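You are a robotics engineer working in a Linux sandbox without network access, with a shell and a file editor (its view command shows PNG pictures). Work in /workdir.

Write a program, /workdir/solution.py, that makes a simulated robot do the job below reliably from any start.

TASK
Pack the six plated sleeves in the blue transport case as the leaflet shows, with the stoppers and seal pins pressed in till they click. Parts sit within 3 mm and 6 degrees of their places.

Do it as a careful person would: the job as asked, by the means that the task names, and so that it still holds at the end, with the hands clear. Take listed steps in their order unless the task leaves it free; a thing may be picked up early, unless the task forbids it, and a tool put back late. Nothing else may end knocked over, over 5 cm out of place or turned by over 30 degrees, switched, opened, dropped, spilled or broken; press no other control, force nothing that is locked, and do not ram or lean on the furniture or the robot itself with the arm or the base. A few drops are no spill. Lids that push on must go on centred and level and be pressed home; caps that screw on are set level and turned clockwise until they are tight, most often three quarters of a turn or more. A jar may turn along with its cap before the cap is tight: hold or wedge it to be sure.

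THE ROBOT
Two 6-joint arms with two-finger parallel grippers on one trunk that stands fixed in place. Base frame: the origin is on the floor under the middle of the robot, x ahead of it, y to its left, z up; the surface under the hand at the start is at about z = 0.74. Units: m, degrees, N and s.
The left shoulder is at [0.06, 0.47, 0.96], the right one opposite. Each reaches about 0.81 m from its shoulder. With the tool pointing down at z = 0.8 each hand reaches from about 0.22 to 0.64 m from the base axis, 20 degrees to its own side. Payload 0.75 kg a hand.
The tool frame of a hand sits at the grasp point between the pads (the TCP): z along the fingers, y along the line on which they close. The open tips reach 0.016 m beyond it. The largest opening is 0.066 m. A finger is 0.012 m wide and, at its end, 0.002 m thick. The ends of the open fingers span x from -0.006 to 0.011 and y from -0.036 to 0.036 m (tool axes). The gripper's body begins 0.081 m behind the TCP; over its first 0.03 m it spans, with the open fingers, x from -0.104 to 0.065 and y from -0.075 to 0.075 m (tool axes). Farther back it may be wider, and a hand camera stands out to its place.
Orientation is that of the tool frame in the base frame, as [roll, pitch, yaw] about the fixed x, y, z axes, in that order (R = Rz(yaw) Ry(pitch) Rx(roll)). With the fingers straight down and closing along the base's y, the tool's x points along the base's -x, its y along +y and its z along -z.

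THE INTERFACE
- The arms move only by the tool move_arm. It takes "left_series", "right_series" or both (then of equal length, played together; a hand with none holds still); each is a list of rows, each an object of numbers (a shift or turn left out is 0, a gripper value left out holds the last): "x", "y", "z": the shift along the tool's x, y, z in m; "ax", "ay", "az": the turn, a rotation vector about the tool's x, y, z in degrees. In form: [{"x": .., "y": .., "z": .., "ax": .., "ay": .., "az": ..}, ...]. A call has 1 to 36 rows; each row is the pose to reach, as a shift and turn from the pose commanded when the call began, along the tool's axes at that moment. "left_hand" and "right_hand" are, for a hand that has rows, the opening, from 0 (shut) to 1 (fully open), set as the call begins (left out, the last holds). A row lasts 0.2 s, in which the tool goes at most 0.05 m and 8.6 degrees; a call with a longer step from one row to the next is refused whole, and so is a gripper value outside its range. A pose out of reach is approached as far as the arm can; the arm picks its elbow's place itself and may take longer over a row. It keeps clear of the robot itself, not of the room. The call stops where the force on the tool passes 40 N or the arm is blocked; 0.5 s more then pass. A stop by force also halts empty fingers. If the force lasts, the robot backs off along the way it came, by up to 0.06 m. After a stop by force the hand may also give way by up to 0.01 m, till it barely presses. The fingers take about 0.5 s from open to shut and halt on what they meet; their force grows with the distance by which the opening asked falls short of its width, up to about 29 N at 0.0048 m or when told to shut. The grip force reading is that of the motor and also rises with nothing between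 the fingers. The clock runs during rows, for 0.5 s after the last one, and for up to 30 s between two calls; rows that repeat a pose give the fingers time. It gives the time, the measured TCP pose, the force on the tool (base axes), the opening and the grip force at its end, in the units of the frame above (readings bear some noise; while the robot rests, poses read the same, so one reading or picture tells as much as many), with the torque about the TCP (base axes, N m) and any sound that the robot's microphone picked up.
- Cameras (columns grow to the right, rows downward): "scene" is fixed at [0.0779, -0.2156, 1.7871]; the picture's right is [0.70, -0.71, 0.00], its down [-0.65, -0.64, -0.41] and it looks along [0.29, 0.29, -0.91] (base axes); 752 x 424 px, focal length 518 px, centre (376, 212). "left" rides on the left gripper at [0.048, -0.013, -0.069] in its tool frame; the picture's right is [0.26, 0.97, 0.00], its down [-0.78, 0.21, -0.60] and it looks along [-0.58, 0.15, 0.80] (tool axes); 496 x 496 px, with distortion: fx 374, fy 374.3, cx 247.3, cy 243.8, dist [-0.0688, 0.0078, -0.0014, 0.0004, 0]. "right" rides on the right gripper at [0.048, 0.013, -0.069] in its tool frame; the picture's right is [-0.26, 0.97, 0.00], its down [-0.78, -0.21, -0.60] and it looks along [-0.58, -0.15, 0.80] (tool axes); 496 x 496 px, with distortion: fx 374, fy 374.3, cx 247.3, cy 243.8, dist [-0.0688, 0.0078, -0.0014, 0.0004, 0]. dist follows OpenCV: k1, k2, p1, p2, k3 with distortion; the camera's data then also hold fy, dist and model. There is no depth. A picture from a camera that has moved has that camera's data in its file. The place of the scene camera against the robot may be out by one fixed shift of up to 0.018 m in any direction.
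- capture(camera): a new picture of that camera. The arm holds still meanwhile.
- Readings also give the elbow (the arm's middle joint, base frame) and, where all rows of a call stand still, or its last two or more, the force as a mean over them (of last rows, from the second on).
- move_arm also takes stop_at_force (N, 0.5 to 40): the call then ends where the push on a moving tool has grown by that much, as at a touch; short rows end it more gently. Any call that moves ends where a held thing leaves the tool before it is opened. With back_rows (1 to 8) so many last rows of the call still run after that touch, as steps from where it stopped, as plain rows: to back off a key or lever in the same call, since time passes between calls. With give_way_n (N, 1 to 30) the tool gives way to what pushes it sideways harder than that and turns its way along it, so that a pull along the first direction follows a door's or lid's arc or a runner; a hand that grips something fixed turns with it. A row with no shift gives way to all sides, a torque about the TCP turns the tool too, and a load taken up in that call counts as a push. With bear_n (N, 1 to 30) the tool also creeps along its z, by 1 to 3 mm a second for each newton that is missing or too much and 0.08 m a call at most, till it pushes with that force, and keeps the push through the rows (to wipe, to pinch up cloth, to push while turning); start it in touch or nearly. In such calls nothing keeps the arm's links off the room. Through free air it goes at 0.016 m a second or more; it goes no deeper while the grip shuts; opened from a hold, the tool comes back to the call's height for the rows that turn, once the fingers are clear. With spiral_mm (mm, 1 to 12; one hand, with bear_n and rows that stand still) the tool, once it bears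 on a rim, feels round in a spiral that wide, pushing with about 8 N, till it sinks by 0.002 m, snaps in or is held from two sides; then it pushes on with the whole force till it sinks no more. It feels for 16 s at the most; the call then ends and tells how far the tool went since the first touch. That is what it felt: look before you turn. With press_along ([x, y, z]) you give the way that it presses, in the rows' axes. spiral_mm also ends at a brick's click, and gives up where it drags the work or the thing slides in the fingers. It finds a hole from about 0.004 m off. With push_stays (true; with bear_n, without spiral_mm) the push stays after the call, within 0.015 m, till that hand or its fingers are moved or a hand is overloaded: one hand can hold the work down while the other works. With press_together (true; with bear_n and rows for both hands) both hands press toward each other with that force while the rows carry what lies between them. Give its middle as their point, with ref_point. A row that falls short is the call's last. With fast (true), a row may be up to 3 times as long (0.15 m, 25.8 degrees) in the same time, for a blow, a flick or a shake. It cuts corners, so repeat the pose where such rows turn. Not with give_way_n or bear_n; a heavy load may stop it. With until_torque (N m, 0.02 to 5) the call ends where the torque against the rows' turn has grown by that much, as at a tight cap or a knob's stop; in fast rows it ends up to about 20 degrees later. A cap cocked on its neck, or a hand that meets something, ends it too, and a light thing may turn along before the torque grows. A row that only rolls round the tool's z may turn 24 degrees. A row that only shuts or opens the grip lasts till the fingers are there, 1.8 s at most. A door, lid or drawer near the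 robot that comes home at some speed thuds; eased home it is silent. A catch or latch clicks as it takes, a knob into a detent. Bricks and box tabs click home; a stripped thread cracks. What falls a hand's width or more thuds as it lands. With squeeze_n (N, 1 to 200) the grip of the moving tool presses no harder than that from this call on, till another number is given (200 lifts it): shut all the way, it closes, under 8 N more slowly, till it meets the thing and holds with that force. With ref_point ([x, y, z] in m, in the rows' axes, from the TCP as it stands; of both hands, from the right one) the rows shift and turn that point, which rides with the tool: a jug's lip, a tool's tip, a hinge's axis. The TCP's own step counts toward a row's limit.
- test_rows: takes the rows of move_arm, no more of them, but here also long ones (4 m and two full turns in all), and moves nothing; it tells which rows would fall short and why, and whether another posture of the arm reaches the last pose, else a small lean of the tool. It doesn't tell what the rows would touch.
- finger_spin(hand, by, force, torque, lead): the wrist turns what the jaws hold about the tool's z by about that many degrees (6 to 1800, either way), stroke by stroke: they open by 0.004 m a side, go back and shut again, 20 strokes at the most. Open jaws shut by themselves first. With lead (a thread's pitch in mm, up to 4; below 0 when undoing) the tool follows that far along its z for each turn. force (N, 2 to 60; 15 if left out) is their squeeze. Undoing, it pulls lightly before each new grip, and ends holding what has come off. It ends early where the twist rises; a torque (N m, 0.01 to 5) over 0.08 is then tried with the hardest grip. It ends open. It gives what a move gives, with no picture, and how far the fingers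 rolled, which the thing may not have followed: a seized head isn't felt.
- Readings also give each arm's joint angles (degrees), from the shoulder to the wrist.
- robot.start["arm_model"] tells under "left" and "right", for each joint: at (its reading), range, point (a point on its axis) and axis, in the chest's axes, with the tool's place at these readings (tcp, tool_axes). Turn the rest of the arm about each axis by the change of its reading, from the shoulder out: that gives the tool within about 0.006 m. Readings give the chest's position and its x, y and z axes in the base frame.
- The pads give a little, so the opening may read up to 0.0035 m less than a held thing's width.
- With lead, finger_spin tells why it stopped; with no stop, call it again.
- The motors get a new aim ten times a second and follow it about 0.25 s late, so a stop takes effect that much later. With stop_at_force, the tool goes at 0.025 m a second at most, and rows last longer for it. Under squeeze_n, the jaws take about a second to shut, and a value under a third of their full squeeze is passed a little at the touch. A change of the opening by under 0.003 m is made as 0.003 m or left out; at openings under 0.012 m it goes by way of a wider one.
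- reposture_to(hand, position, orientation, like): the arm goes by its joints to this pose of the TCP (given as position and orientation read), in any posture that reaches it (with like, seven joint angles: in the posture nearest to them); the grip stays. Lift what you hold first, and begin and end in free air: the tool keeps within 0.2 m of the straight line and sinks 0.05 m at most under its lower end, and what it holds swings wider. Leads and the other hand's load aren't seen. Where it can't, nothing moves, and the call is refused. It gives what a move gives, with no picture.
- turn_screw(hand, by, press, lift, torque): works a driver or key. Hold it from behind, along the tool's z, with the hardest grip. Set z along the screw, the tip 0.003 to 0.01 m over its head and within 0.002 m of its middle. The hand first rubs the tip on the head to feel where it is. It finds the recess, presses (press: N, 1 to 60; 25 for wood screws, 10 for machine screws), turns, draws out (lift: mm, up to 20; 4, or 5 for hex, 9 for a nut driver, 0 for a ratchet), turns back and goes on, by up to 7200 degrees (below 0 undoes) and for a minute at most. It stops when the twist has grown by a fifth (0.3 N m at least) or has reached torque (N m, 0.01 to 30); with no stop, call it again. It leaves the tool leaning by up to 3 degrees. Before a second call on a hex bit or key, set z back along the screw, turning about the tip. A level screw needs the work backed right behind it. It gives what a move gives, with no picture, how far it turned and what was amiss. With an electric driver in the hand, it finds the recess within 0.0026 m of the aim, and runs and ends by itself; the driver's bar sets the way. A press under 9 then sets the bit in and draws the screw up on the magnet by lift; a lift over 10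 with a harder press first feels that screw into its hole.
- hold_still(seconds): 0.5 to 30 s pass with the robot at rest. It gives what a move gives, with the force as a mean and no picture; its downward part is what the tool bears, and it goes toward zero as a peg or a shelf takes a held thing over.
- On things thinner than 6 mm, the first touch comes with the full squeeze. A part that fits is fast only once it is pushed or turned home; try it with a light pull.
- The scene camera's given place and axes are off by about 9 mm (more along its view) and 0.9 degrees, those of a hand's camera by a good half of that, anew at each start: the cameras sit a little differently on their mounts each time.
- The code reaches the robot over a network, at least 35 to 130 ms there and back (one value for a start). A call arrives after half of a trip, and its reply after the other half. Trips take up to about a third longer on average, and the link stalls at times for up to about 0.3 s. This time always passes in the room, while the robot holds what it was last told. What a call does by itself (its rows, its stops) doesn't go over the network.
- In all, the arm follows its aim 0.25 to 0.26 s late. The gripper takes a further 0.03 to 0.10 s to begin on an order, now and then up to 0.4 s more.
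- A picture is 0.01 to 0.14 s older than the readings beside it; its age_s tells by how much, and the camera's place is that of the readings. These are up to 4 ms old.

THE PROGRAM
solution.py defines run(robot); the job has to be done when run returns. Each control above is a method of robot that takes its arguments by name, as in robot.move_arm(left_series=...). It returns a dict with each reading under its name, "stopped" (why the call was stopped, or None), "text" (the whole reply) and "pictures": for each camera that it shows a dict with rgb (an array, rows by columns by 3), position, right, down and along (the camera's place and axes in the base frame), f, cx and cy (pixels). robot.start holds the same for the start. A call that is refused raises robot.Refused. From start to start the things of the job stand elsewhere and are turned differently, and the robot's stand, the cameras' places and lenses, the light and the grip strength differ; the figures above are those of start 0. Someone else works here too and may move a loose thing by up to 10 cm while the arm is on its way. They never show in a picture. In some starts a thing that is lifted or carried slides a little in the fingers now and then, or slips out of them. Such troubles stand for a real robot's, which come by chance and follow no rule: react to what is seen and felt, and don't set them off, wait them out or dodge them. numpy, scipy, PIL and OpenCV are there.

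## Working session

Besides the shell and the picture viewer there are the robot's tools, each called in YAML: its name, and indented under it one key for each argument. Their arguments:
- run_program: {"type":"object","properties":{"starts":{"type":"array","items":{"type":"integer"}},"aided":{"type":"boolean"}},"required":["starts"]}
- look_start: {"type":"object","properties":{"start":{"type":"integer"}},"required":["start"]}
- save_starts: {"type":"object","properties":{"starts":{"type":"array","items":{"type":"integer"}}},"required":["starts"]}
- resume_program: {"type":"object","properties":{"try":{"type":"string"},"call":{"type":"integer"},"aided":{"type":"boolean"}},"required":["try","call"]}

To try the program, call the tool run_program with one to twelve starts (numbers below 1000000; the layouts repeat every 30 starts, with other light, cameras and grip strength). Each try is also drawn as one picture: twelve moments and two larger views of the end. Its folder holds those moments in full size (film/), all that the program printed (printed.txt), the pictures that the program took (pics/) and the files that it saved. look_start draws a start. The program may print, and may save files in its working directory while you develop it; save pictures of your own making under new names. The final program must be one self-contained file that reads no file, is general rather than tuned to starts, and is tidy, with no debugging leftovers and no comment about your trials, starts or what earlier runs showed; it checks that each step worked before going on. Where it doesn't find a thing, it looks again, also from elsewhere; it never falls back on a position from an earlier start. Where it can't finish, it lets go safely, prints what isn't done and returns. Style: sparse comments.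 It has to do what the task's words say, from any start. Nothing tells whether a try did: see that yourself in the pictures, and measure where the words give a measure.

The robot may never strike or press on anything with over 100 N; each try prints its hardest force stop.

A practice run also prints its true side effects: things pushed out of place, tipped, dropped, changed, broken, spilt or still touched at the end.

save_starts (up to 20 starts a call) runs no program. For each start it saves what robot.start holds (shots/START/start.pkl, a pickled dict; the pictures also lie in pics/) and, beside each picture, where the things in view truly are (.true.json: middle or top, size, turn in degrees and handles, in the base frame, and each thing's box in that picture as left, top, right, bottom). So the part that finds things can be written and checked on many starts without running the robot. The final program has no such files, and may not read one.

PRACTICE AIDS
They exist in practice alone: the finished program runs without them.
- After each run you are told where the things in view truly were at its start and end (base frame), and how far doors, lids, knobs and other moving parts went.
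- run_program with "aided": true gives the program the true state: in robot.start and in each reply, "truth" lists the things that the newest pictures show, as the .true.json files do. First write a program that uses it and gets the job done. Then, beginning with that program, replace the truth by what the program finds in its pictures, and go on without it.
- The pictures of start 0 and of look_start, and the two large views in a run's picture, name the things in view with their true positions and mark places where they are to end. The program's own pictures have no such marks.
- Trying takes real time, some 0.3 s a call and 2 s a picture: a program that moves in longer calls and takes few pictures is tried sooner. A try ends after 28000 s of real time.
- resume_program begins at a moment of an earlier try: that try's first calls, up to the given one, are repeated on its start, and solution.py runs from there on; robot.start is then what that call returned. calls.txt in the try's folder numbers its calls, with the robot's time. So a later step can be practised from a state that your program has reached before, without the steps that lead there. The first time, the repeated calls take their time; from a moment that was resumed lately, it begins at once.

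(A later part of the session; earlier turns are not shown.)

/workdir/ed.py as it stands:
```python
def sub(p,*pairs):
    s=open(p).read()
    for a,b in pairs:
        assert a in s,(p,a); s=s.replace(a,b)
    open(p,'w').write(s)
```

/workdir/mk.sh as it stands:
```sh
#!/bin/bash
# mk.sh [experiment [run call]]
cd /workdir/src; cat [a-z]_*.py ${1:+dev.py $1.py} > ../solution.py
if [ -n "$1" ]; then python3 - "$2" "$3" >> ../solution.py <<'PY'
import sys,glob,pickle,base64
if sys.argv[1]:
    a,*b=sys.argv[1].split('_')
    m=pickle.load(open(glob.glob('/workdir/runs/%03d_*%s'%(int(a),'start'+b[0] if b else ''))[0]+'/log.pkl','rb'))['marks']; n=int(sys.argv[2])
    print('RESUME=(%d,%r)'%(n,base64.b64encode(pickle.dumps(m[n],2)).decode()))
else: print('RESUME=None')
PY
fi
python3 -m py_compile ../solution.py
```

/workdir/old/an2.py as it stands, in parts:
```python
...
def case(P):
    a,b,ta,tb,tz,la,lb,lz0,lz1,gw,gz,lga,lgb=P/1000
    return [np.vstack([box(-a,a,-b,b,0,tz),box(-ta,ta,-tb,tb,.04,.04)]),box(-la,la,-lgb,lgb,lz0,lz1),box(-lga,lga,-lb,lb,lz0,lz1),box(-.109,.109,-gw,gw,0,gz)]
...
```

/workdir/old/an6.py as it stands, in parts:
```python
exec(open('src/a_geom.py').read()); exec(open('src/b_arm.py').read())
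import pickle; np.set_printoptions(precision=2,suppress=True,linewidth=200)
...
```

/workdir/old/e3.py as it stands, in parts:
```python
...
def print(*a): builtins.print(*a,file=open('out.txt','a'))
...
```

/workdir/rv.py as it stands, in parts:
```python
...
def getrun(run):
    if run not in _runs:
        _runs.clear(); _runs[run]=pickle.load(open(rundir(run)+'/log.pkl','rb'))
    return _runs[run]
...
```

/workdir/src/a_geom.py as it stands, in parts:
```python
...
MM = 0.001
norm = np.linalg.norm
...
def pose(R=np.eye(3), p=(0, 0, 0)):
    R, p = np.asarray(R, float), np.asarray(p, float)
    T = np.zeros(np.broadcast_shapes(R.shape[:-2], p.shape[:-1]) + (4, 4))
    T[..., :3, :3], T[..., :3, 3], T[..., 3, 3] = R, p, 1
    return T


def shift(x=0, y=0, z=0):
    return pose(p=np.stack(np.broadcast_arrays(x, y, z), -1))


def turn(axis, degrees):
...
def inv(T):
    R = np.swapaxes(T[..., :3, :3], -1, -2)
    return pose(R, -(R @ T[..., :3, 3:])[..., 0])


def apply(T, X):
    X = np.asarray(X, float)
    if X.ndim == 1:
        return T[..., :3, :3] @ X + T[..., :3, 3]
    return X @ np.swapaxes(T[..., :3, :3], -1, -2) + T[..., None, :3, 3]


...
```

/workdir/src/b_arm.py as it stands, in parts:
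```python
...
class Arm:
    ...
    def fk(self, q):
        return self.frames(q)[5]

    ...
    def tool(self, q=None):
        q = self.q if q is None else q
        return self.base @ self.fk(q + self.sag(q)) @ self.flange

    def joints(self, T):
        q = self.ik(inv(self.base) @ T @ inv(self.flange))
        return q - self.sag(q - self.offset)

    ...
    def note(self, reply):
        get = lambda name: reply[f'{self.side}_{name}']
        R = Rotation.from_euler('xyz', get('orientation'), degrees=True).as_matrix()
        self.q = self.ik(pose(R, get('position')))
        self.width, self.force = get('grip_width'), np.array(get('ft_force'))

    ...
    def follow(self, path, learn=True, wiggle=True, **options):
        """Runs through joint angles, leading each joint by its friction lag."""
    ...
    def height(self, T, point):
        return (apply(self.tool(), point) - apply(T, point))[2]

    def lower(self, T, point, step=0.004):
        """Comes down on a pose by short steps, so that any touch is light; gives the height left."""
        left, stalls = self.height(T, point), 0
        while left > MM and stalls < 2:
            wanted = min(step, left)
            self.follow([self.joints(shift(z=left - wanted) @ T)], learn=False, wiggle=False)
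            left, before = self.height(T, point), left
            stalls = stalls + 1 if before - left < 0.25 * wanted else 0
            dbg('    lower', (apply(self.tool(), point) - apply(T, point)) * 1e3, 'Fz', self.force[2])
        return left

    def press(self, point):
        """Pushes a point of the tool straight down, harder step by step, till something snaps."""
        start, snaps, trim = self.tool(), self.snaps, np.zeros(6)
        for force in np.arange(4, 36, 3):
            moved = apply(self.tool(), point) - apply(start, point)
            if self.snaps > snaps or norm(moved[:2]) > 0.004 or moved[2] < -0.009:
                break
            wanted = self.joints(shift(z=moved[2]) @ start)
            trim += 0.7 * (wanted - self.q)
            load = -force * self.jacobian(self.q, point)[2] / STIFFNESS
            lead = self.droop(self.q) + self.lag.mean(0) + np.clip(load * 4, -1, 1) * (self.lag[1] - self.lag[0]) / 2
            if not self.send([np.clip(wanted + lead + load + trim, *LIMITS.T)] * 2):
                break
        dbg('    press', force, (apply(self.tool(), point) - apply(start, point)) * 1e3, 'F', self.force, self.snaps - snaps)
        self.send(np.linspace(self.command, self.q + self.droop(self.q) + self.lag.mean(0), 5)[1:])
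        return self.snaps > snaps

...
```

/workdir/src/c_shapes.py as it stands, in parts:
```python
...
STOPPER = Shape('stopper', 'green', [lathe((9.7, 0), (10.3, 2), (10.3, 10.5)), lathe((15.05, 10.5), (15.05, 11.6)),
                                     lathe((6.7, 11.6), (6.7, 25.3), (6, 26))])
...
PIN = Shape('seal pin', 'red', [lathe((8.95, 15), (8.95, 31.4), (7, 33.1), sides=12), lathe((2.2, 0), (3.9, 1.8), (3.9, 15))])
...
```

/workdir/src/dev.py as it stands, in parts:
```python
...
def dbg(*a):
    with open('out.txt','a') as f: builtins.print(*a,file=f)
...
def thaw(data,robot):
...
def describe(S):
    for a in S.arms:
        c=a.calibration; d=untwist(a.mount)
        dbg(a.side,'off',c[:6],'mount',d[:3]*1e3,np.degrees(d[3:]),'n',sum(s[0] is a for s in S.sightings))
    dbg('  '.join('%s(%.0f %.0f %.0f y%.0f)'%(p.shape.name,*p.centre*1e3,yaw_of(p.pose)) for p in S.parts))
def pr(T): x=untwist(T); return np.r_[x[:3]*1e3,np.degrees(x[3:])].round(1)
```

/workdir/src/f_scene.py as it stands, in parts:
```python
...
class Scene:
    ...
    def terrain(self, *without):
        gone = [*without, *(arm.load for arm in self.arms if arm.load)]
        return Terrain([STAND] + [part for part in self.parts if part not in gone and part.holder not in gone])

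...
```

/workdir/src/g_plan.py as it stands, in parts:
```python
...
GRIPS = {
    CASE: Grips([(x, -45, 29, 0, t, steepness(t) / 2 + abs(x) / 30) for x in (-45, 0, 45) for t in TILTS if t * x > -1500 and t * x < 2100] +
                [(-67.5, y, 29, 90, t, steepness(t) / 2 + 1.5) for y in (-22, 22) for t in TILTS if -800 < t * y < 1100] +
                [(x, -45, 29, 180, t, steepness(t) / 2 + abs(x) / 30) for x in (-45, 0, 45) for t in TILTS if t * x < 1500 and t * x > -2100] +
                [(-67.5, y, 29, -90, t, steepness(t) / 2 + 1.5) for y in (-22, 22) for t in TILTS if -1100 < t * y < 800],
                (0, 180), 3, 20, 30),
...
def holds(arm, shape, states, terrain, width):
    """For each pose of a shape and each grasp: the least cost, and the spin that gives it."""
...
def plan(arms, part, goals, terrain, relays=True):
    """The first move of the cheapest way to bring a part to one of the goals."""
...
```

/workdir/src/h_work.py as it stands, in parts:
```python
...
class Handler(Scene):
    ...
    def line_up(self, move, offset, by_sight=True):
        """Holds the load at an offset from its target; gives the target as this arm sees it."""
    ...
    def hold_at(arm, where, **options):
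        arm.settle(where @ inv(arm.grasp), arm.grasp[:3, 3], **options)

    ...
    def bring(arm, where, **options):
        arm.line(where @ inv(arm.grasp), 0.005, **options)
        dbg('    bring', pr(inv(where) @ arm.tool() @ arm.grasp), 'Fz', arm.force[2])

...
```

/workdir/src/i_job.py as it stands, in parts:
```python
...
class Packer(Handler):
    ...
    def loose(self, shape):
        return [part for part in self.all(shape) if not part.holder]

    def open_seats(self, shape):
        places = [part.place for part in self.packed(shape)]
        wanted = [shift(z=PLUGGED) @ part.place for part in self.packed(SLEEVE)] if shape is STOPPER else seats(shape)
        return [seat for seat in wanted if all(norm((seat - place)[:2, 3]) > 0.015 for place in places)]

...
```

View /workdir/v/b.png

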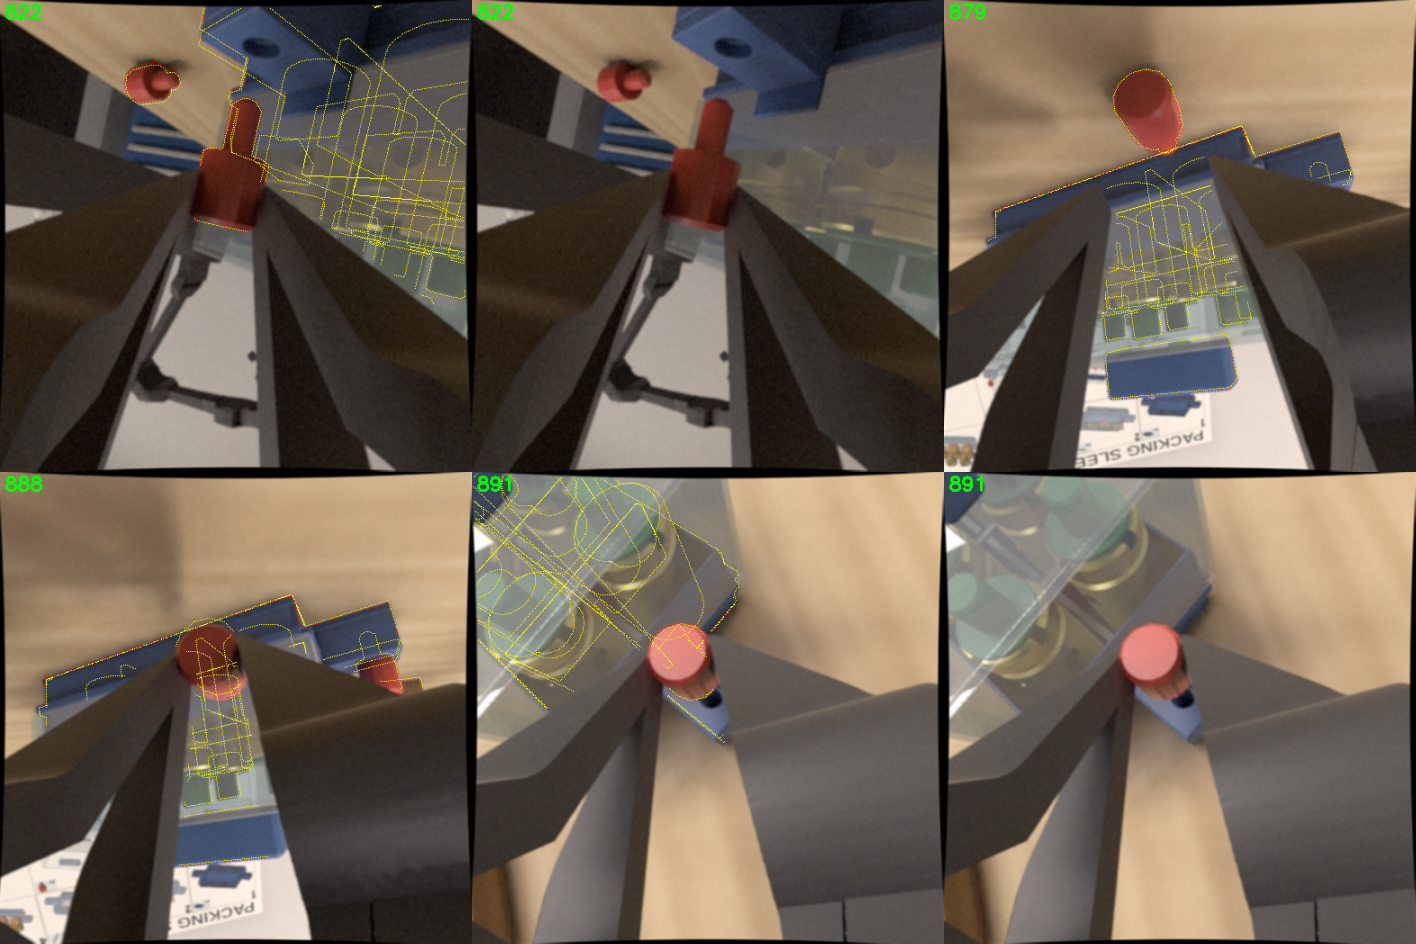

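View /workdir/v/a.png

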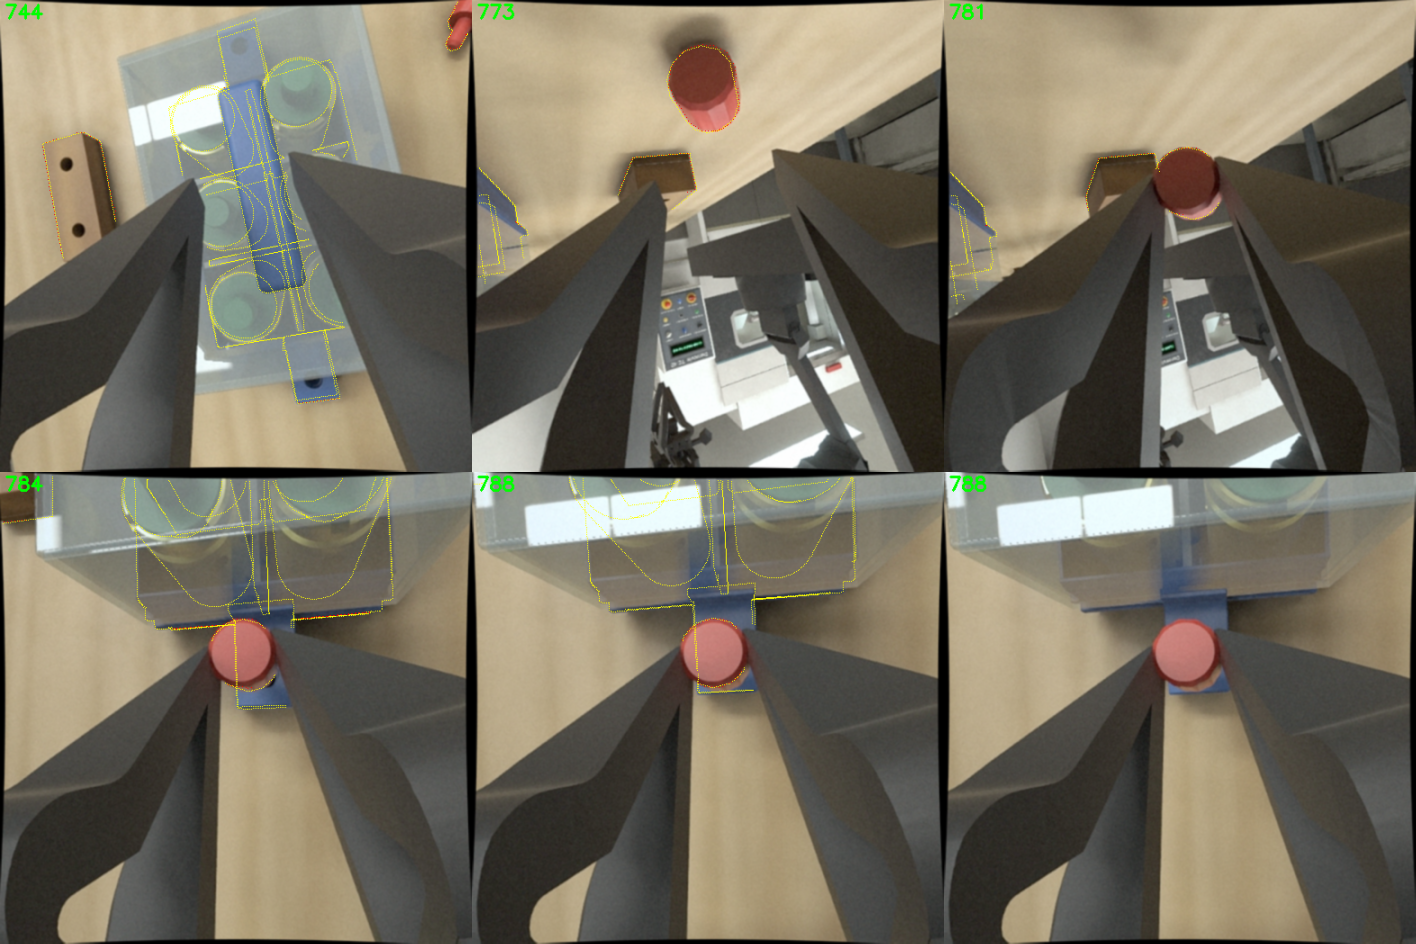

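```bash
cd /workdir && awk '/== call [0-9]*.*hood/,0' runs/021_start2/out.txt | cut -c1-150 | head -140
```

```text
== call 733 t 1196.6 real 1079 hood
   right [ 0.62 -0.23  0.78] goal 0 cost 7.4 grasp [ 0.   0.  71.6] tilt 40
   measure 737 case 11 21 [-0.  -2.1  0.6  0.   0.   0.7] sd [1.54 1.56 1.06]
   measure 739 hood 87 113 [-0.  -0.2 -0.  -0.1  0.   0.2] sd [0.53 0.5  0.42]
   measure 741 hood 96 96 [-0.1 -0.6  0.1  0.  -0.2 -0.1] sd [0.44 0.56 0.35]
    settle 3 [ 0.9   0.72 -3.67  0.62 -0.18 -0.42]
    settle 2 [-0.06  0.98 -0.66 -0.06 -0.29  0.43]
   gripped 0.0154 [ 0.2 -0.4 -0.9  0.   0.1  0.4] q [ 16.06  40.99  83.01  46.1   31.81 -71.66]
   in hand 751 hood [(57, 62), (57, 62), (57, 61)] [ 0.   0.   0.1 -0.1 -0.  -0.2] w 0.0154
== call 751 t 1237.5 real 1109 hood
   right [ 0.62 -0.23  0.81] goal 0 cost 6.8 grasp [ 0.   0.  71.6] tilt 40
   in hand 753 hood [(56, 62), (56, 62), (58, 61)] [ 0.   0.   0.1  0.   0.1 -0. ] w 0.0154
   off [-0.5  0.6 -0.4 -0.   0.1 -0.2]
    settle 4 [-0.25  0.36 -0.37  0.52  0.1   0.64]
    lower [-1.36  0.6  30.91] Fz 0.1
    lower [ 0.47  0.18 28.73] Fz 0.3
    lower [-0.02  1.17 26.77] Fz 0.1
    lower [-0.3   0.98 25.06] Fz 0.9
    lower [-0.5   0.65 22.12] Fz 0.5
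    lower [-0.92  0.18 17.66] Fz -0.7
    lower [ 0.19  1.07 15.6 ] Fz 1.9
    lower [ 0.62  1.52 14.72] Fz 2.0
    lower [ 0.32  1.32 13.31] Fz 1.6
    lower [ 0.12  1.19 11.18] Fz 1.4
    lower [ 0.68  1.43 10.  ] Fz 1.1
    lower [0.54 1.19 9.68] Fz 0.0
    lower [-0.23  0.73  4.56] Fz -5.6
    lower [0.42 0.69 3.37] Fz 1.5
    lower [0.35 0.58 2.96] Fz 2.0
    lower [0.85 0.49 2.46] Fz 0.0
    settle 3 [-0.09  0.16  0.39 -0.09  0.18  0.03]
    lower [ 1.04  0.24 25.11] Fz -0.3
    lower [ 0.4   0.12 21.58] Fz -1.1
    lower [ 1.24  1.04 21.64] Fz 1.3
    lower [ 1.47  1.13 21.54] Fz 1.9
== call 781 t 1275.1 real 1147 hood
TROUBLE 781 the hood does not slide on
== call 782 t 1278.3 real 1151 hood
   right [0.43 0.1  0.83] goal 0 cost 7.1 grasp [ 0.   0.  71.6] tilt 40
   in hand 784 hood [(56, 62), (57, 61), (59, 61)] [-0.   0.   0.1  0.1 -0.   0.1] w 0.0154
   off [ 0.   0.2  0.9 -0.1  0.  -0.1]
    settle 5 [-0.31 -0.51 -2.76  0.39  0.71 -0.1 ]
    lower [-0.68 -0.4  32.25] Fz 0.1
    lower [ 0.32  0.53 30.91] Fz 1.2
    lower [ 0.34  0.5  27.78] Fz 0.0
    lower [ 1.11  1.15 25.8 ] Fz 2.0
    lower [ 0.72  0.72 22.86] Fz -0.5
    lower [ 1.14  0.83 21.26] Fz 1.1
    lower [ 0.92  0.29 19.23] Fz 0.9
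    lower [ 1.48  0.63 19.05] Fz 1.0
    lower [ 1.17  0.84 17.85] Fz -0.2
    lower [ 1.07  0.5  17.32] Fz 0.5
    lower [ 0.38 -0.44 14.67] Fz -0.9
    lower [ 2.09  1.22 14.67] Fz 0.9
    lower [ 1.87  0.99 14.15] Fz 2.1
== call 802 t 1301.5 real 1171 hood
TROUBLE 802 the hood does not slide on
== call 803 t 1304.7 real 1174 hood
   right [0.43 0.1  0.88] goal 0 cost 7.1 grasp [ 0.   0.  71.6] tilt 40
   in hand 805 hood [(57, 62), (58, 62), (59, 62)] [-0.1  0.   0.   0.1 -0.2  0. ] w 0.0154
   off [ 0.3  1.8 -4.4  0.1  0.1  0. ]
    settle 6 [ 1.7   1.47 -3.09  0.57 -0.13  0.04]
    lower [ 0.62  0.65 35.7 ] Fz 0.9
    lower [ 0.02  0.96 32.12] Fz -2.8
    lower [-1.26 -0.96 26.61] Fz -2.0
    lower [-0.51 -0.58 21.88] Fz -0.3
    lower [ 1.01  0.89 20.27] Fz 1.1
    lower [ 1.34  1.34 20.19] Fz 1.9
    lower [ 1.44  1.2  19.57] Fz 0.7
== call 818 t 1321.7 real 1189 hood
TROUBLE 818 the hood does not slide on
== call 819 t 1324.9 real 1191 hood
   right [0.43 0.1  0.87] goal 0 cost 7.7 grasp [ 0.   0.  71.6] tilt 40
   in hand 821 hood [(57, 62), (59, 61), (60, 61)] [-0.   0.   0.1  0.  -0.   0. ] w 0.0154
   off [ 1.  -0.3 -1.3 -0.1  0.1  0. ]
    settle 3 [ 0.13 -0.56 -2.04  0.25  0.31 -0.49]
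    lower [ 0.45  0.71 35.65] Fz -2.1
    lower [ 0.66  0.61 35.85] Fz -2.1
    lower [ 0.78  0.75 36.17] Fz -2.0
== call 827 t 1333.7 real 1199 hood
TROUBLE 827 the hood does not slide on
== call 828 t 1336.9 real 1201 hood
   right [0.43 0.1  0.87] goal 0 cost 7.4 grasp [ 0.   0.  71.6] tilt 40
   in hand 830 hood [(57, 62), (58, 61), (60, 61)] [-0.  -0.   0.1  0.   0.   0. ] w 0.0154
   off [ 0.1 -1.5  1.2 -0.2  0.1  0.1]
    settle 3 [ 0.26 -0.15  0.63  0.37 -0.41 -0.03]
    lower [ 0.4   1.53 31.45] Fz -2.2
    lower [ 0.58  1.78 29.26] Fz -1.9
    lower [-0.28  0.71 24.88] Fz -2.1
    lower [ 0.01  0.5  19.89] Fz -3.9
    lower [-0.06  0.11 17.67] Fz 0.9
    lower [ 1.23  0.76 17.1 ] Fz 1.0
    lower [ 1.04  0.56 15.69] Fz 1.2
    lower [ 0.27  0.03 12.45] Fz 0.7
    lower [ 0.82  0.27 11.56] Fz 1.7
    lower [ 2.68  1.76 10.32] Fz -0.1
    lower [0.51 0.92 8.37] Fz 0.2
    lower [0.6  0.48 7.55] Fz 1.2
    lower [1.07 0.28 5.94] Fz 1.6
    lower [-0.27  0.75  4.62] Fz 1.0
    lower [-0.7   0.38  1.36] Fz -0.9
    lower [-2.23 -1.15 -4.01] Fz -4.9
    settle 6 [-0.54  0.01 -0.59 -0.15  0.34  0.13]
    lower [ 0.26  0.47 24.88] Fz -1.5
    lower [ 1.44  0.91 23.6 ] Fz 1.2
    lower [-1.   -0.63 18.58] Fz -1.3
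    lower [ 0.92  0.2  16.03] Fz 1.5
    lower [ 0.53 -0.   13.01] Fz -0.6
    lower [ 0.77  0.24 12.02] Fz 1.5
    lower [0.06 0.07 9.38] Fz -0.2
    lower [ 0.11 -0.36  5.44] Fz 0.9
    lower [0.73 0.18 3.85] Fz 1.6
    lower [0.82 0.52 2.87] Fz 2.4
    lower [0.69 0.53 2.77] Fz 1.2
    lower [0.79 0.53 2.77] Fz 1.7
   measure 871 case 0 0 [0. 0. 0. 0. 0. 0.] sd [4.  4.  1.5]
   measure 871 hood 53 53 [-1.1 -0.3 -0.1 -0.  -0.  -0. ] sd [0.27 1.9  0.77]
   SEAT [ 0.3  0.3 19.9 -0.   0.   0.2]
   TRUE clear hood [-0.98  1.02 44.  ] 0.0 [0.76, 0.848]
== call 872 t 1387.1 real 1260 seal pin
Traceback (most recent call last):
  File "solution.py", line 1610, in run
    main(S)
    ~~~~^^^
  File "solution.py", line 1623, in main
    S.pack()
    ~~~~~~^^
  File "solution.py", line 1537, in pack
    self.advance(shape)
    ~~~~~~~~~~~~^^^^^^^
  File "solution.py", line 1487, in advance
    raise SystemError(f'no way to pack the {shape.name}')
SystemError: no way to pack the seal pin

end real 1260 cpu 36 ['VmHWM:\t  340352 kB\n']
```

```bash
cd /workdir && awk '/== call [0-9]*.*hood/,0' runs/021_start3/out.txt | cut -c1-150 | head -50; awk '/== call [0-9]*.*hood/,/seal pin/' runs/021_start1/out.txt | cut -c1-150 | head -70
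```

```text
== call 793 t 1281.2 real 1092 hood
   right [ 0.64 -0.31  0.78] goal 0 cost 4.8 grasp [ 0.  -0.  70.7] tilt 25
   measure 795 case 67 77 [ 0.1 -0.5 -0.1 -0.1 -0.2 -0.1] sd [0.44 0.8  0.56]
   measure 797 hood 130 172 [ 0.1 -0.5  0.4 -0.  -0.  -0.3] sd [0.16 0.26 0.21]
   measure 799 hood 107 107 [-0.8  0.3  0.7 -0.   0.   0. ] sd [0.37 0.34 0.29]
    settle 3 [ 0.68  0.74 -1.71 -0.04 -0.53 -0.13]
    settle 1 [ 0.45  0.08  0.11  0.05 -0.33 -0.04]
   gripped 0.0154 [ 0.7 -0.4 -0.   0.2  0.3 -0.1] q [ 21.57  46.74  65.62 -21.57  50.    52.02]
   in hand 807 hood [(118, 118), (117, 117), (117, 117)] [ 0.2  0.1  0.  -0.1 -0.2  0.1] w 0.0154
== call 807 t 1306.5 real 1112 hood
   right [ 0.64 -0.31  0.81] goal 0 cost 4.3 grasp [ 0.  -0.  70.7] tilt 25
   in hand 809 hood [(109, 115), (109, 115), (108, 114)] [ 0.  0.  0.  0. -0. -0.] w 0.0154
   off [0.3 2.6 0.4 0.6 0.1 0.2]
    settle 4 [ 0.65  0.6  -2.55  0.06 -0.08 -0.06]
    lower [-0.24 -0.1  35.14] Fz 1.2
    lower [ 0.36  0.27 33.85] Fz 1.2
    lower [ 0.55  0.18 32.66] Fz 1.7
    lower [ 0.59  0.06 30.06] Fz 1.7
    lower [ 0.94  0.33 28.06] Fz 1.2
    lower [ 1.04  0.53 26.26] Fz 0.7
    lower [ 1.25  1.04 24.26] Fz 2.5
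    lower [ 0.79  0.9  21.46] Fz -4.0
    lower [ 0.01  0.32 16.77] Fz -0.6
    lower [ 1.58  0.56 14.06] Fz 1.2
    lower [ 1.43  0.5  13.67] Fz 0.8
    lower [ 1.23  0.2  13.47] Fz 0.8
Traceback (most recent call last):
  File "solution.py", line 1537, in pack
    self.advance(shape)
    ~~~~~~~~~~~~^^^^^^^
  File "solution.py", line 1498, in advance
    {LONG: self.slot_in, SHORT: self.slot_in, SLEEVE: self.stand_in, STOPPER: self.press_in,
    ~~~~~~~~~~~~~~~~~~~~~~~~~~~~~~~~~~~~~~~~~~~~~~~~~~~~~~~~~~~~~~~~~~~~~~~~~~~~~~~~~~~~~~~~
  File "solution.py", line 1366, in cover
    raise Trouble('the hood does not slide on')
<run_path>.Trouble: the hood does not slide on

During handling of the above exception, another exception occurred:

Traceback (most recent call last):
  File "solution.py", line 1610, in run
    main(S)
    ~~~~^^^
  File "solution.py", line 1623, in main
    S.pack()
    ~~~~~~^^
  File "solution.py", line 1542, in pack
    raise SystemError('too many troubles')
== call 712 t 1172.6 real 1003 hood
   right [ 0.58 -0.31  0.78] goal None cost 12.3 grasp [ 0.  0. 69.] tilt 0
   measure 716 hood 89 118 [-0.5  0.2 -0.5  0.  -0.1 -0.2] sd [0.26 0.39 0.62]
   measure 718 hood 71 125 [-0.5 -0.1 -0.2 -0.2  0.2  0.3] sd [0.28 0.28 0.75]
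    settle 3 [-0.63  0.25 -3.27 -0.11  0.73  0.17]
    settle 1 [0.62 0.55 0.22 0.09 0.06 0.39]
   gripped 0.0155 [-0.2 -0.7  0.4 -0.1 -0.1  0.1] q [16.85 46.4  63.   -0.85 69.78 82.33]
   in hand 726 hood [(79, 110), (79, 110), (99, 114)] [ 0.4 -0.8 -0.7  2.8 -0.2 -0.2] w 0.0155
== call 726 t 1203.6 real 1026 hood
   right [ 0.57 -0.31  0.81] goal None cost 11.6 grasp [ 0.  0. 69.] tilt 0
   in hand 729 hood [(56, 109), (58, 110), (84, 110)] [-3.2 -2.4  4.3  3.  -7.2 -2.3] w 0.0155
   off [-12.2   8.5  -1.7   3.4   7.3   2. ]
    settle 2 [ 0.55  0.13  0.08 -0.65  0.23 -0.26]
   in hand 732 hood [(76, 109), (78, 108), (78, 109)] [ 0.  -0.   0.1  0.1  0.1 -0. ] w 0.0155
   off [-0.2 -0.4 -0.2  0.7  0.1  0.3]
    bring [ 0.5  1.2  1.7  0.1 -0.1  0. ] Fz 3.3
    settle 3 [ 0.22 -0.5  -2.93  0.   -0.13  0.49]
    lower [1.57 1.19 5.01] Fz 4.0
    lower [2.28 0.49 4.22] Fz 5.1
    lower [2.28 0.39 4.02] Fz 6.7
    bring [ 0.9  2.3  3.   0.4 -0.  -0. ] Fz 3.8
== call 743 t 1231.2 real 1053 hood
   left [ 0.32 -0.16  0.78] goal 0 cost 7.8 grasp [-18.   0.  71.] tilt 30
   measure 746 case 54 80 [ 0.4  0.1 -0.1  0.1 -0.2  0.6] sd [0.73 0.97 0.75]
   measure 748 hood 72 92 [ 1.7  3.   0.2 -0.   0.  -1.4] sd [0.58 0.3  0.61]
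   measure 750 hood 115 115 [-0.7 -0.3  0.2 -0.  -0.2 -0.2] sd [0.36 0.36 0.38]
    settle 3 [-0.25  0.88 -3.68  0.36 -0.44 -0.08]
    settle 3 [-0.03  0.19  1.22  0.08 -0.02  0.27]
   gripped 0.0153 [ 0.5 -0.1  1.2  0.2 -0.   0.2] q [-71.73  55.47  49.91  16.12  48.77 -41.84]
   in hand 761 hood [(55, 58), (55, 60), (57, 59)] [-0.3 -0.  -0.1 -0.1 -0.1 -0.1] w 0.0153
== call 761 t 1267.4 real 1081 hood
   left [ 0.32 -0.16  0.81] goal 0 cost 5.8 grasp [-18.   0.  71.] tilt 30
   in hand 763 hood [(58, 59), (57, 58), (57, 59)] [-0.  -0.   0.1 -0.   0.   0. ] w 0.0153
   off [ 0.7  0.2 -0.6  0.1  0.1  0. ]
    settle 5 [ 0.05 -0.5  -2.51 -0.63  0.19  0.57]
    lower [-0.41 -0.56 34.31] Fz 1.2
    lower [-0.69 -0.62 32.03] Fz 1.4
    lower [-0.64 -0.84 28.99] Fz 1.1
    lower [-0.28 -1.2  25.92] Fz 2.4
    lower [-0.4  -1.18 22.55] Fz 2.2
    lower [-0.46  0.07 18.43] Fz 1.0
    lower [ 0.01  0.77 15.01] Fz 1.7
    lower [ 0.52 -0.01 12.08] Fz 2.4
    lower [ 0.04 -0.19  9.15] Fz 2.5
    lower [0.81 0.9  5.5 ] Fz -0.5
    lower [-0.19  0.74  2.01] Fz 1.7
    lower [ 0.35 -0.65  1.1 ] Fz 1.2
    lower [ 0.24 -0.56  0.8 ] Fz 2.3
    settle 5 [-0.28 -0.19 -0.51 -0.09  0.27  0.47]
    lower [-0.44 -0.19 23.38] Fz 1.8
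    lower [ 0.15 -0.91 20.95] Fz 1.8
    lower [ 0.32 -1.22 18.6 ] Fz 2.0
    lower [ 0.55 -1.33 16.5 ] Fz 2.6
    lower [ 0.56 -1.17 14.06] Fz 1.4
    lower [ 0.11 -0.81 10.9 ] Fz 2.4
    lower [ 0.65 -1.28  8.84] Fz 2.1
    lower [ 0.46 -1.04  6.51] Fz 1.3
    lower [ 0.3  -0.5   4.97] Fz 0.5
    lower [ 0.52 -0.85  2.42] Fz 1.6
    lower [ 0.75 -1.12  1.76] Fz 2.7
    lower [ 0.74 -1.12  1.66] Fz 3.5
    lower [ 0.74 -1.13  1.56] Fz 3.3
   measure 803 case 0 0 [0. 0. 0. 0. 0. 0.] sd [4.  4.  1.5]
   measure 803 hood 45 45 [-0.1 -0.2 -0.5  0.   0.   0.4] sd [1.16 1.57 0.93]
   SEAT [  -1.4    0.1   19.5    0.    -0.  -179.7]
   TRUE clear hood [ 0.  0. 44.] 0.0 [0.76, 0.848]
== call 804 t 1319.3 real 1139 seal pin
```

```bash
cd /workdir && cat > t18.py <<'EOF'
from rv import *
S=thaw(getrun('21_2')['marks'][872],None)
describe(S)
for a in S.arms: print(a.side,a.shoulder)
goals=[S.case.pose@s for s in S.open_seats(PIN)]
for p in S.loose(PIN):
    ter=S.terrain(p); print('pin',p.centre, p.pose[:3,2])
    for a in S.arms:
        c=holds(a,PIN,[p.pose]+goals,ter,GRIPS[PIN].opening)[0]; c[1:]=holds(a,PIN,goals,ter,GRIPS[PIN].loose)[0]
        for r in c: print(a.side,[(t,round(x,1)) for t,x in zip(range(-140,141,5),r.tolist()) if x<99])
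    print(plan(S.arms,p,goals,ter))
EOF
python3 t18.py; python3 rv.py 21_2 2 1 871 -871; ls runs/021_start2 runs/021_start2/film
```

```text
left off [ 1.1  -0.14  0.19 -1.99  0.24 -0.33] mount [ 53.62 -13.91 -77.95] [-31.86 -23.63  72.37] n 15
right off [-0.06 -0.28 -0.47  1.32 -1.03 -0.53] mount [ 55.55   9.93 -73.91] [-26.26 -34.68 100.49] n 15
case(434 100 760 y91)  leaflet(769 135 872 y-1)  hood(434 100 804 y91)  rack(565 335 749 y90)  pin block(352 82 750 y90)  sleeve(457 100 773 y-109)  sleeve(412 146 773 y31)  sleeve(414 54 773 y21)  sleeve(456 145 773 y-77)  sleeve(411 98 773 y12)  sleeve(458 52 773 y-9)  stopper(456 145 805 y-77)  stopper(411 98 805 y12)  stopper(458 52 805 y-9)  stopper(414 54 805 y21)  stopper(412 146 805 y31)  stopper(457 100 805 y-109)  seal pin(364 188 749 y95)  seal pin(287 88 749 y-117)  long divider(435 100 761 y-88)  short divider(436 77 761 y1)  short divider(435 122 761 y1)
left [0.06 0.47 0.96]
right [ 0.06 -0.47  0.96]
pin [0.36 0.19 0.75] [0.87 0.5  0.  ]
left []
left []
left [(-50, 1.5), (-45, 1.4), (-40, 0.8), (-35, 0.8), (-30, 0.8), (-25, 0.8), (-20, 0.8), (-15, 0.9), (-10, 0.7), (-5, 0.8), (0, 1.2), (5, 1.7), (10, 0.4), (15, 0.7), (20, 0.8), (25, 1.1), (30, 1.4), (35, 1.5), (40, 1.5), (45, 1.6), (50, 1.7), (55, 1.8), (60, 2.0)]
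right []
right [(-50, 1.6), (-45, 1.5), (-40, 1.4), (-35, 1.3), (-30, 1.3), (-25, 1.5), (-20, 1.7), (-15, 2.1), (-10, 2.7), (-5, 4.8), (5, 5.8), (10, 2.4), (15, 1.4), (20, 0.8), (25, 0.5), (30, 0.6), (35, 1.0), (40, 1.4), (45, 1.6), (50, 1.9), (55, 2.2), (60, 2.5)]
right []
None
pin [0.29 0.09 0.75] [ 0.71  0.71 -0.  ]
left []
left []
left [(-50, 1.5), (-45, 1.4), (-40, 0.8), (-35, 0.8), (-30, 0.8), (-25, 0.8), (-20, 0.8), (-15, 0.9), (-10, 0.7), (-5, 0.8), (0, 1.2), (5, 1.7), (10, 0.4), (15, 0.7), (20, 0.8), (25, 1.1), (30, 1.4), (35, 1.5), (40, 1.5), (45, 1.6), (50, 1.7), (55, 1.8), (60, 2.0)]
right []
right [(-50, 1.6), (-45, 1.5), (-40, 1.4), (-35, 1.3), (-30, 1.3), (-25, 1.5), (-20, 1.7), (-15, 2.1), (-10, 2.7), (-5, 4.8), (5, 5.8), (10, 2.4), (15, 1.4), (20, 0.8), (25, 0.5), (30, 0.6), (35, 1.0), (40, 1.4), (45, 1.6), (50, 1.9), (55, 2.2), (60, 2.5)]
right []
None
runs/021_start2:
calls.txt
film
film.png
log.pkl
out.txt
pics
printed.txt
solution.py

runs/021_start2/film:
00_0s.png
01_62s.png
02_125s.png
03_217s.png
04_345s.png
05_505s.png
06_692s.png
07_796s.png
08_942s.png
09_1078s.png
10_1197s.png
11_1387s.png
```

```bash
cd /workdir && python3 - <<'EOF'
from ed import sub
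s=open('src/b_arm.py').read()
a=s.index('    def lower(self'); b=s.index('    def press(self')
s=s[:a]+'''    def lower(self, T, point, step=0.004, force=5.5):
        """Comes down on a pose by short steps, so that any touch is light; gives the height left."""
        left, stalls, trim = self.height(T, point), 0, np.zeros(6)
        while left > MM and stalls < (1 if self.force[2] > force else 4):
            wanted = min(step, left)
            q = self.joints(shift(z=left - wanted) @ T)
            self.follow([q + trim], learn=False, wiggle=False)
            trim += 0.45 * (q - self.q)
            left, before = self.height(T, point), left
            stalls = stalls + 1 if before - left < 0.25 * wanted else 0
            dbg('    lower', (apply(self.tool(), point) - apply(T, point)) * 1e3, 'Fz', self.force[2])
        return left

'''+s[b:]
open('src/b_arm.py','w').write(s)
EOF
cat > src/e12.py <<'EOF'
def rel(S,arm):
    x=S.robot.capture(camera=arm.side); T=x['truth']; mid=apply(arm.tool()@arm.grasp,STOPPER.centre)
    st=min([t for t in T if 'stopper' in t['name']],key=lambda t:norm(np.array(t['centre'])-mid))
    sl=min([t for t in T if 'sleeve' in t['name']],key=lambda t:norm(np.array(t['centre'])-mid))
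    dbg('  REL',S.robot.n,(np.array(st['centre'])-sl['centre'])*1e3,st['foot_top_z'],st['tilt'],'sleeve',sl['centre'],sl['tilt'])
def main(S):
    arm=[a for a in S.arms if a.load][0]; part=arm.load
    goals=[S.case.pose@s for s in S.open_seats(STOPPER)]
    move=plan(S.arms,part,goals,S.terrain(part))
    target=S.line_up(move,shift(z=.0235))
    for r,a in [(0,0)]+[(1.6,a) for a in range(0,360,60)]+[(3,a) for a in range(0,360,60)]:
        aimed=shift(*apply(turn('z',a),[r*MM,0,0]))@target
        dbg('TRY',(aimed-target)[:2,3]*1e3)
        S.hold_at(arm,shift(z=.0135)@aimed)
        S.lower(arm,shift(z=.002)@aimed); rel(S,arm)
        S.bring(arm,shift(z=.02)@aimed,learn=False)
    aimed=shift(.002,.002)@target
    S.hold_at(arm,shift(z=.0135)@aimed); rel(S,arm)
    down=arm.fk(arm.command)[:3,:3].T@[0,0,-1]
    x=S.robot.move_arm(**{arm.side+'_series':[{}]*3},bear_n=22,spiral_mm=5,press_along=down.tolist())
    arm.note(x); dbg(x['text']); dbg(pr(inv(target)@arm.tool()@arm.grasp)); rel(S,arm)
EOF
./mk.sh e12 21_4 576; grep -n "^ *57[4-8]" runs/021_start4/calls.txt | cut -c1-200; head -3 runs/021_start4/calls.txt | cut -c1-200
```

```text
574:574 995.4 s move_arm
575:575 998.4 s move_arm
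576:576 998.5 s capture
577:577 1004.2 s move_arm
578:578 1004.2 s capture
1 7.0 s move_arm
2 7.8 s reposture_to
3 11.9 s move_arm
```

resume_program:
  try: "021_start4"
  call: 576
  aided: true

```text
start 4: the program ran to its end; ended at 1145 s after 112 calls; force stops 0; side effects: pack stopper1 is still touched; picture: runs/022_start4/film.png
truly, at the start (base frame, m): transport case middle [0.512, -0.071, 0.76], turned -168.0 degrees; long divider middle [0.582, 0.214, 0.765], turned -108.0 degrees; short divider middle [0.516, 0.235, 0.765], turned -108.0 degrees; short divider middle [0.549, 0.224, 0.765], turned -108.0 degrees; plated sleeve middle [0.421, 0.183, 0.769], turned -74.0 degrees; plated sleeve middle [0.583, 0.09, 0.769], turned 105.0 degrees; plated sleeve middle [0.342, 0.208, 0.769], turned 20.0 degrees; plated sleeve middle [0.29, -0.02, 0.769], turned 78.0 degrees; plated sleeve middle [0.407, 0.125, 0.769], turned -18.0 degrees; plated sleeve middle [0.381, 0.279, 0.769], turned 103.0 degrees; clear hood middle [0.669, -0.318, 0.784], turned 25.0 degrees; green stopper middle [0.306, 0.142, 0.753], turned -83.0 degrees; green stopper middle [0.357, -0.129, 0.753], turned -84.0 degrees; green stopper middle [0.379, -0.27, 0.753], turned 117.0 degrees; green stopper middle [0.497, -0.228, 0.753], turned -51.0 degrees; green stopper middle [0.394, -0.2, 0.753], turned -5.0 degrees
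truly, at the end (base frame, m): transport case middle [0.451, 0.013, 0.76], turned -90.0 degrees; long divider middle [0.45, 0.013, 0.761], turned -90.0 degrees; short divider middle [0.45, 0.035, 0.761], turned 0.0 degrees; short divider middle [0.451, -0.01, 0.761], turned 0.0 degrees; plated sleeve middle [0.473, 0.057, 0.773], turned -57.0 degrees; plated sleeve middle [0.429, -0.031, 0.773], turned 77.0 degrees; plated sleeve middle [0.474, -0.032, 0.773], turned -55.0 degrees; plated sleeve middle [0.429, 0.057, 0.773], turned 95.0 degrees; plated sleeve middle [0.43, 0.015, 0.775], turned -33.0 degrees; plated sleeve middle [0.473, 0.013, 0.773], turned 32.0 degrees; clear hood middle [0.669, -0.318, 0.784], turned 25.0 degrees; green stopper middle [0.429, 0.057, 0.805], turned -91.0 degrees; green stopper middle [0.435, 0.02, 0.815], turned -119.0 degrees; green stopper middle [0.429, -0.031, 0.805], turned -36.0 degrees; green stopper middle [0.474, -0.032, 0.805], turned -70.0 degrees; seal pin middle [0.35, 0.018, 0.749], turned 153.0 degrees
```

```bash
cd /workdir && cat runs/022_start4/out.txt | cut -c1-200
```

```text
   in hand 578 stopper [(48, 57), (53, 60), (53, 60)] [ 0.1  0.  -0.  -0.   0.6  0. ] w 0.0125
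   measure 578 case 54 56 [ 0.2  0.1  0.3 -0.  -0.1  0.1] sd [0.34 0.8  0.6 ]
   off [-0.5 -1.1 -0.8 -0.7  0.2  0. ]
TRY [0. 0.]
    settle 2 [ 0.23  0.19  0.24  0.23 -0.23 -0.03]
    lower [-0.09  0.14  8.29] Fz 3.2
    lower [0.5  0.63 7.01] Fz 5.4
    lower [1.08 1.88 6.77] Fz 4.7
    lower [-0.1  -0.58  1.18] Fz 1.3
    lower [-0.5  -1.1  -0.29] Fz 2.6
  REL 586 [ 0.  0. 33.] [0.793, 0.819] 0 sleeve [0.428, 0.013, 0.773] 0
    bring [-1.4 -1.3 -2.4 -0.3  0.1 -0. ] Fz -4.8
TRY [1.6 0. ]
    settle 2 [ 0.21  0.42  0.79 -0.12  0.44 -0.1 ]
    lower [-1.03 -0.95  6.25] Fz 1.5
    lower [0.36 0.89 6.31] Fz 5.1
    lower [1.78 2.36 6.  ] Fz 7.0
  REL 593 [ 2.  2. 39.] [0.799, 0.826] 1 sleeve [0.43, 0.014, 0.774] 4
    bring [ 0.3  0.5 -1.   0.2  0.  -0.2] Fz -2.6
TRY [0.8  1.39]
    settle 3 [-0.13  0.13  1.23 -0.41 -0.04 -0.21]
    lower [-0.23 -0.6   6.28] Fz 2.1
    lower [0.69 1.29 6.48] Fz 5.4
    lower [1.27 2.04 6.4 ] Fz 6.9
  REL 601 [ 1.  2. 39.] [0.799, 0.826] 1 sleeve [0.43, 0.015, 0.774] 4
    bring [-1.  -1.  -3.  -0.3  0.1 -0. ] Fz -4.5
TRY [-0.8   1.39]
    settle 4 [ 0.24 -0.32  0.81  0.06 -0.59  0.22]
    lower [ 0.78 -0.34  7.57] Fz 2.1
    lower [0.63 1.13 6.07] Fz 6.7
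    lower [0.82 0.96 6.05] Fz 4.3
    lower [1.33 0.16 5.82] Fz 8.1
  REL 611 [ 0.  1. 39.] [0.799, 0.826] 1 sleeve [0.429, 0.014, 0.773] 1
    bring [-0.7 -1.7 -3.  -0.2 -0.1  0.2] Fz -4.6
TRY [-1.6  0. ]
    settle 9 [-0.24 -0.46  1.53  0.13  0.09  0.05]
    lower [0.01 0.79 7.09] Fz 3.5
    lower [ 1.41 -0.14  4.17] Fz 2.6
    lower [ 1.12 -0.11  1.18] Fz 3.9
    lower [ 0.73 -0.21  0.17] Fz 4.1
  REL 626 [-1.  0. 34.] [0.794, 0.82] 1 sleeve [0.429, 0.014, 0.773] 1
    bring [ 0.1 -0.5 -0.8  0.1  0.   0.2] Fz -4.4
TRY [-0.8  -1.39]
    settle 3 [ 0.19  0.38 -1.15  0.14 -0.04  0.21]
    lower [ 1.01  1.17 10.01] Fz 2.4
    lower [0.56 0.58 6.59] Fz 3.1
    lower [0.82 1.34 5.83] Fz 5.2
    lower [-1.24 -0.75  0.42] Fz 1.7
  REL 635 [ 0. -1. 34.] [0.794, 0.82] 0 sleeve [0.427, 0.013, 0.773] 1
    bring [ 1.7 -1.7 -2.7 -0.4  0.  -0.4] Fz -4.9
TRY [ 0.8  -1.39]
    settle 6 [ 0.02  0.47  0.9  -0.22  0.17 -0.  ]
    lower [ 0.27 -0.2   8.29] Fz 2.1
    lower [0.98 0.85 8.33] Fz 5.9
  REL 645 [ 4.  1. 42.] [0.802, 0.828] 1 sleeve [0.427, 0.012, 0.773] 1
    bring [-0.5 -2.2 -4.1 -0.5  0.1  0.3] Fz -5.1
TRY [3. 0.]
    settle 3 [ 0.1   0.22  0.57 -0.3   0.23  0.09]
    lower [0.18 0.35 8.43] Fz 3.4
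    lower [1.21 1.07 8.27] Fz 5.7
  REL 652 [ 6.  3. 42.] [0.802, 0.829] 1 sleeve [0.427, 0.012, 0.773] 2
    bring [-0.4 -1.2 -3.3 -0.3  0.1  0.3] Fz -4.4
TRY [1.5 2.6]
    settle 2 [ 0.45 -0.11  1.34 -0.33 -0.12 -0.02]
    lower [ 0.23  0.89 10.29] Fz 5.8
  REL 657 [ 4.  5. 42.] [0.802, 0.828] 1 sleeve [0.427, 0.012, 0.773] 1
    bring [ 1.  -1.2 -4.3 -0.3 -0.1 -0. ] Fz -6.5
TRY [-1.5  2.6]
    settle 3 [-0.1   0.23  1.51  0.13 -0.65  0.02]
    lower [ 0.86  3.44 10.11] Fz 6.9
  REL 663 [ 1.  7. 41.] [0.802, 0.829] 1 sleeve [0.427, 0.013, 0.774] 3
    bring [ 0.2 -4.  -6.1 -0.8 -0.1  0.3] Fz -3.7
TRY [-3.  0.]
    settle 1 [ 0.32  0.39 -0.91  0.58 -0.3  -0.08]
    lower [ 0.55 -0.04  9.86] Fz -2.7
    lower [1.26 0.69 9.43] Fz 7.0
  REL 668 [ 0.  3. 41.] [0.801, 0.827] 1 sleeve [0.427, 0.012, 0.773] 1
    bring [ 0.3 -1.3 -3.3 -0.2  0.  -0.1] Fz -4.5
TRY [-1.5 -2.6]
    settle 4 [ 0.27  0.53  1.39  0.28 -0.03  0.15]
    lower [1.02 0.82 8.39] Fz 6.3
    lower [1.64 1.43 8.32] Fz 6.3
  REL 676 [ 2.  1. 40.] [0.8, 0.826] 1 sleeve [0.427, 0.012, 0.773] 1
    bring [ 1.1 -1.5 -3.3 -0.3  0.1 -0.3] Fz -5.7
TRY [ 1.5 -2.6]
    settle 1 [-0.3  -0.05 -1.03 -0.46  0.49  0.14]
    lower [ 0.56  0.4  10.29] Fz 3.9
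    lower [ 1.16  1.12 10.2 ] Fz 7.3
  REL 681 [ 4.  0. 42.] [0.801, 0.828] 1 sleeve [0.427, 0.012, 0.773] 0
    bring [ 0.1 -0.8 -1.7 -0.2 -0.1  0. ] Fz -3.4
    settle 3 [ 0.05 -0.49  1.26 -0.87  0.48 -0.05]
  REL 686 [ 4.  4. 42.] [0.801, 0.828] 2 sleeve [0.427, 0.012, 0.773] 0
   [call 687] None ['the right tool went since the first touch: [0.0007, 0.0004, -0.001]']
time_s: 1144.6
left_position: [0.3118, 0.4389, 1.0018]
left_orientation: [-177.8, 3.0, 176.5]
left_ft_force: [0.8, 0.1, 0.8]
left_mean force: [0.03, -0.02, 0.01]
left_moment: [-0.02, 0.03, 0.0]
left_grip_width: 0.0234
left_grasp_force: 0.1
left_joint angles: [5.4, -20.8, 0.0, 122.5, 2.2, 75.3, 1.2]
left_elbow: [0.0088, 0.4749, 1.262]
right_position: [0.4323, 0.0132, 0.8323]
right_orientation: [-179.3, 22.1, -130.4]
right_ft_force: [-5.8, -7.7, 9.4]
right_mean force: [0.14, 1.06, 10.13]
right_moment: [0.31, -0.04, -0.01]
right_grip_width: 0.0125
right_grasp_force: 33.1
right_joint angles: [53.0, 45.6, 0.0, 65.8, -2.8, 46.6, 5.1]
right_elbow: [0.214, -0.2649, 1.1271]
right joints allow a turn about the tool's z of: [170.0, -180.0]
the right tool went since the first touch: [0.0007, 0.0004, -0.001]
chest position: [-0.0002, -0.0001, 0.9601]
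chest axes: [[1.0, 0.0, 0.0002], [0.0, 1.0, 0.0], [-0.0002, 0.0, 1.0]]
[ 0.5  7.7 11.4  2.7  0.4  0.2]
  REL 688 [ 5.  5. 40.] [0.799, 0.83] 10 sleeve [0.43, 0.015, 0.775] 7
end real 163 cpu 2 ['VmHWM:\t  142700 kB\n']
```

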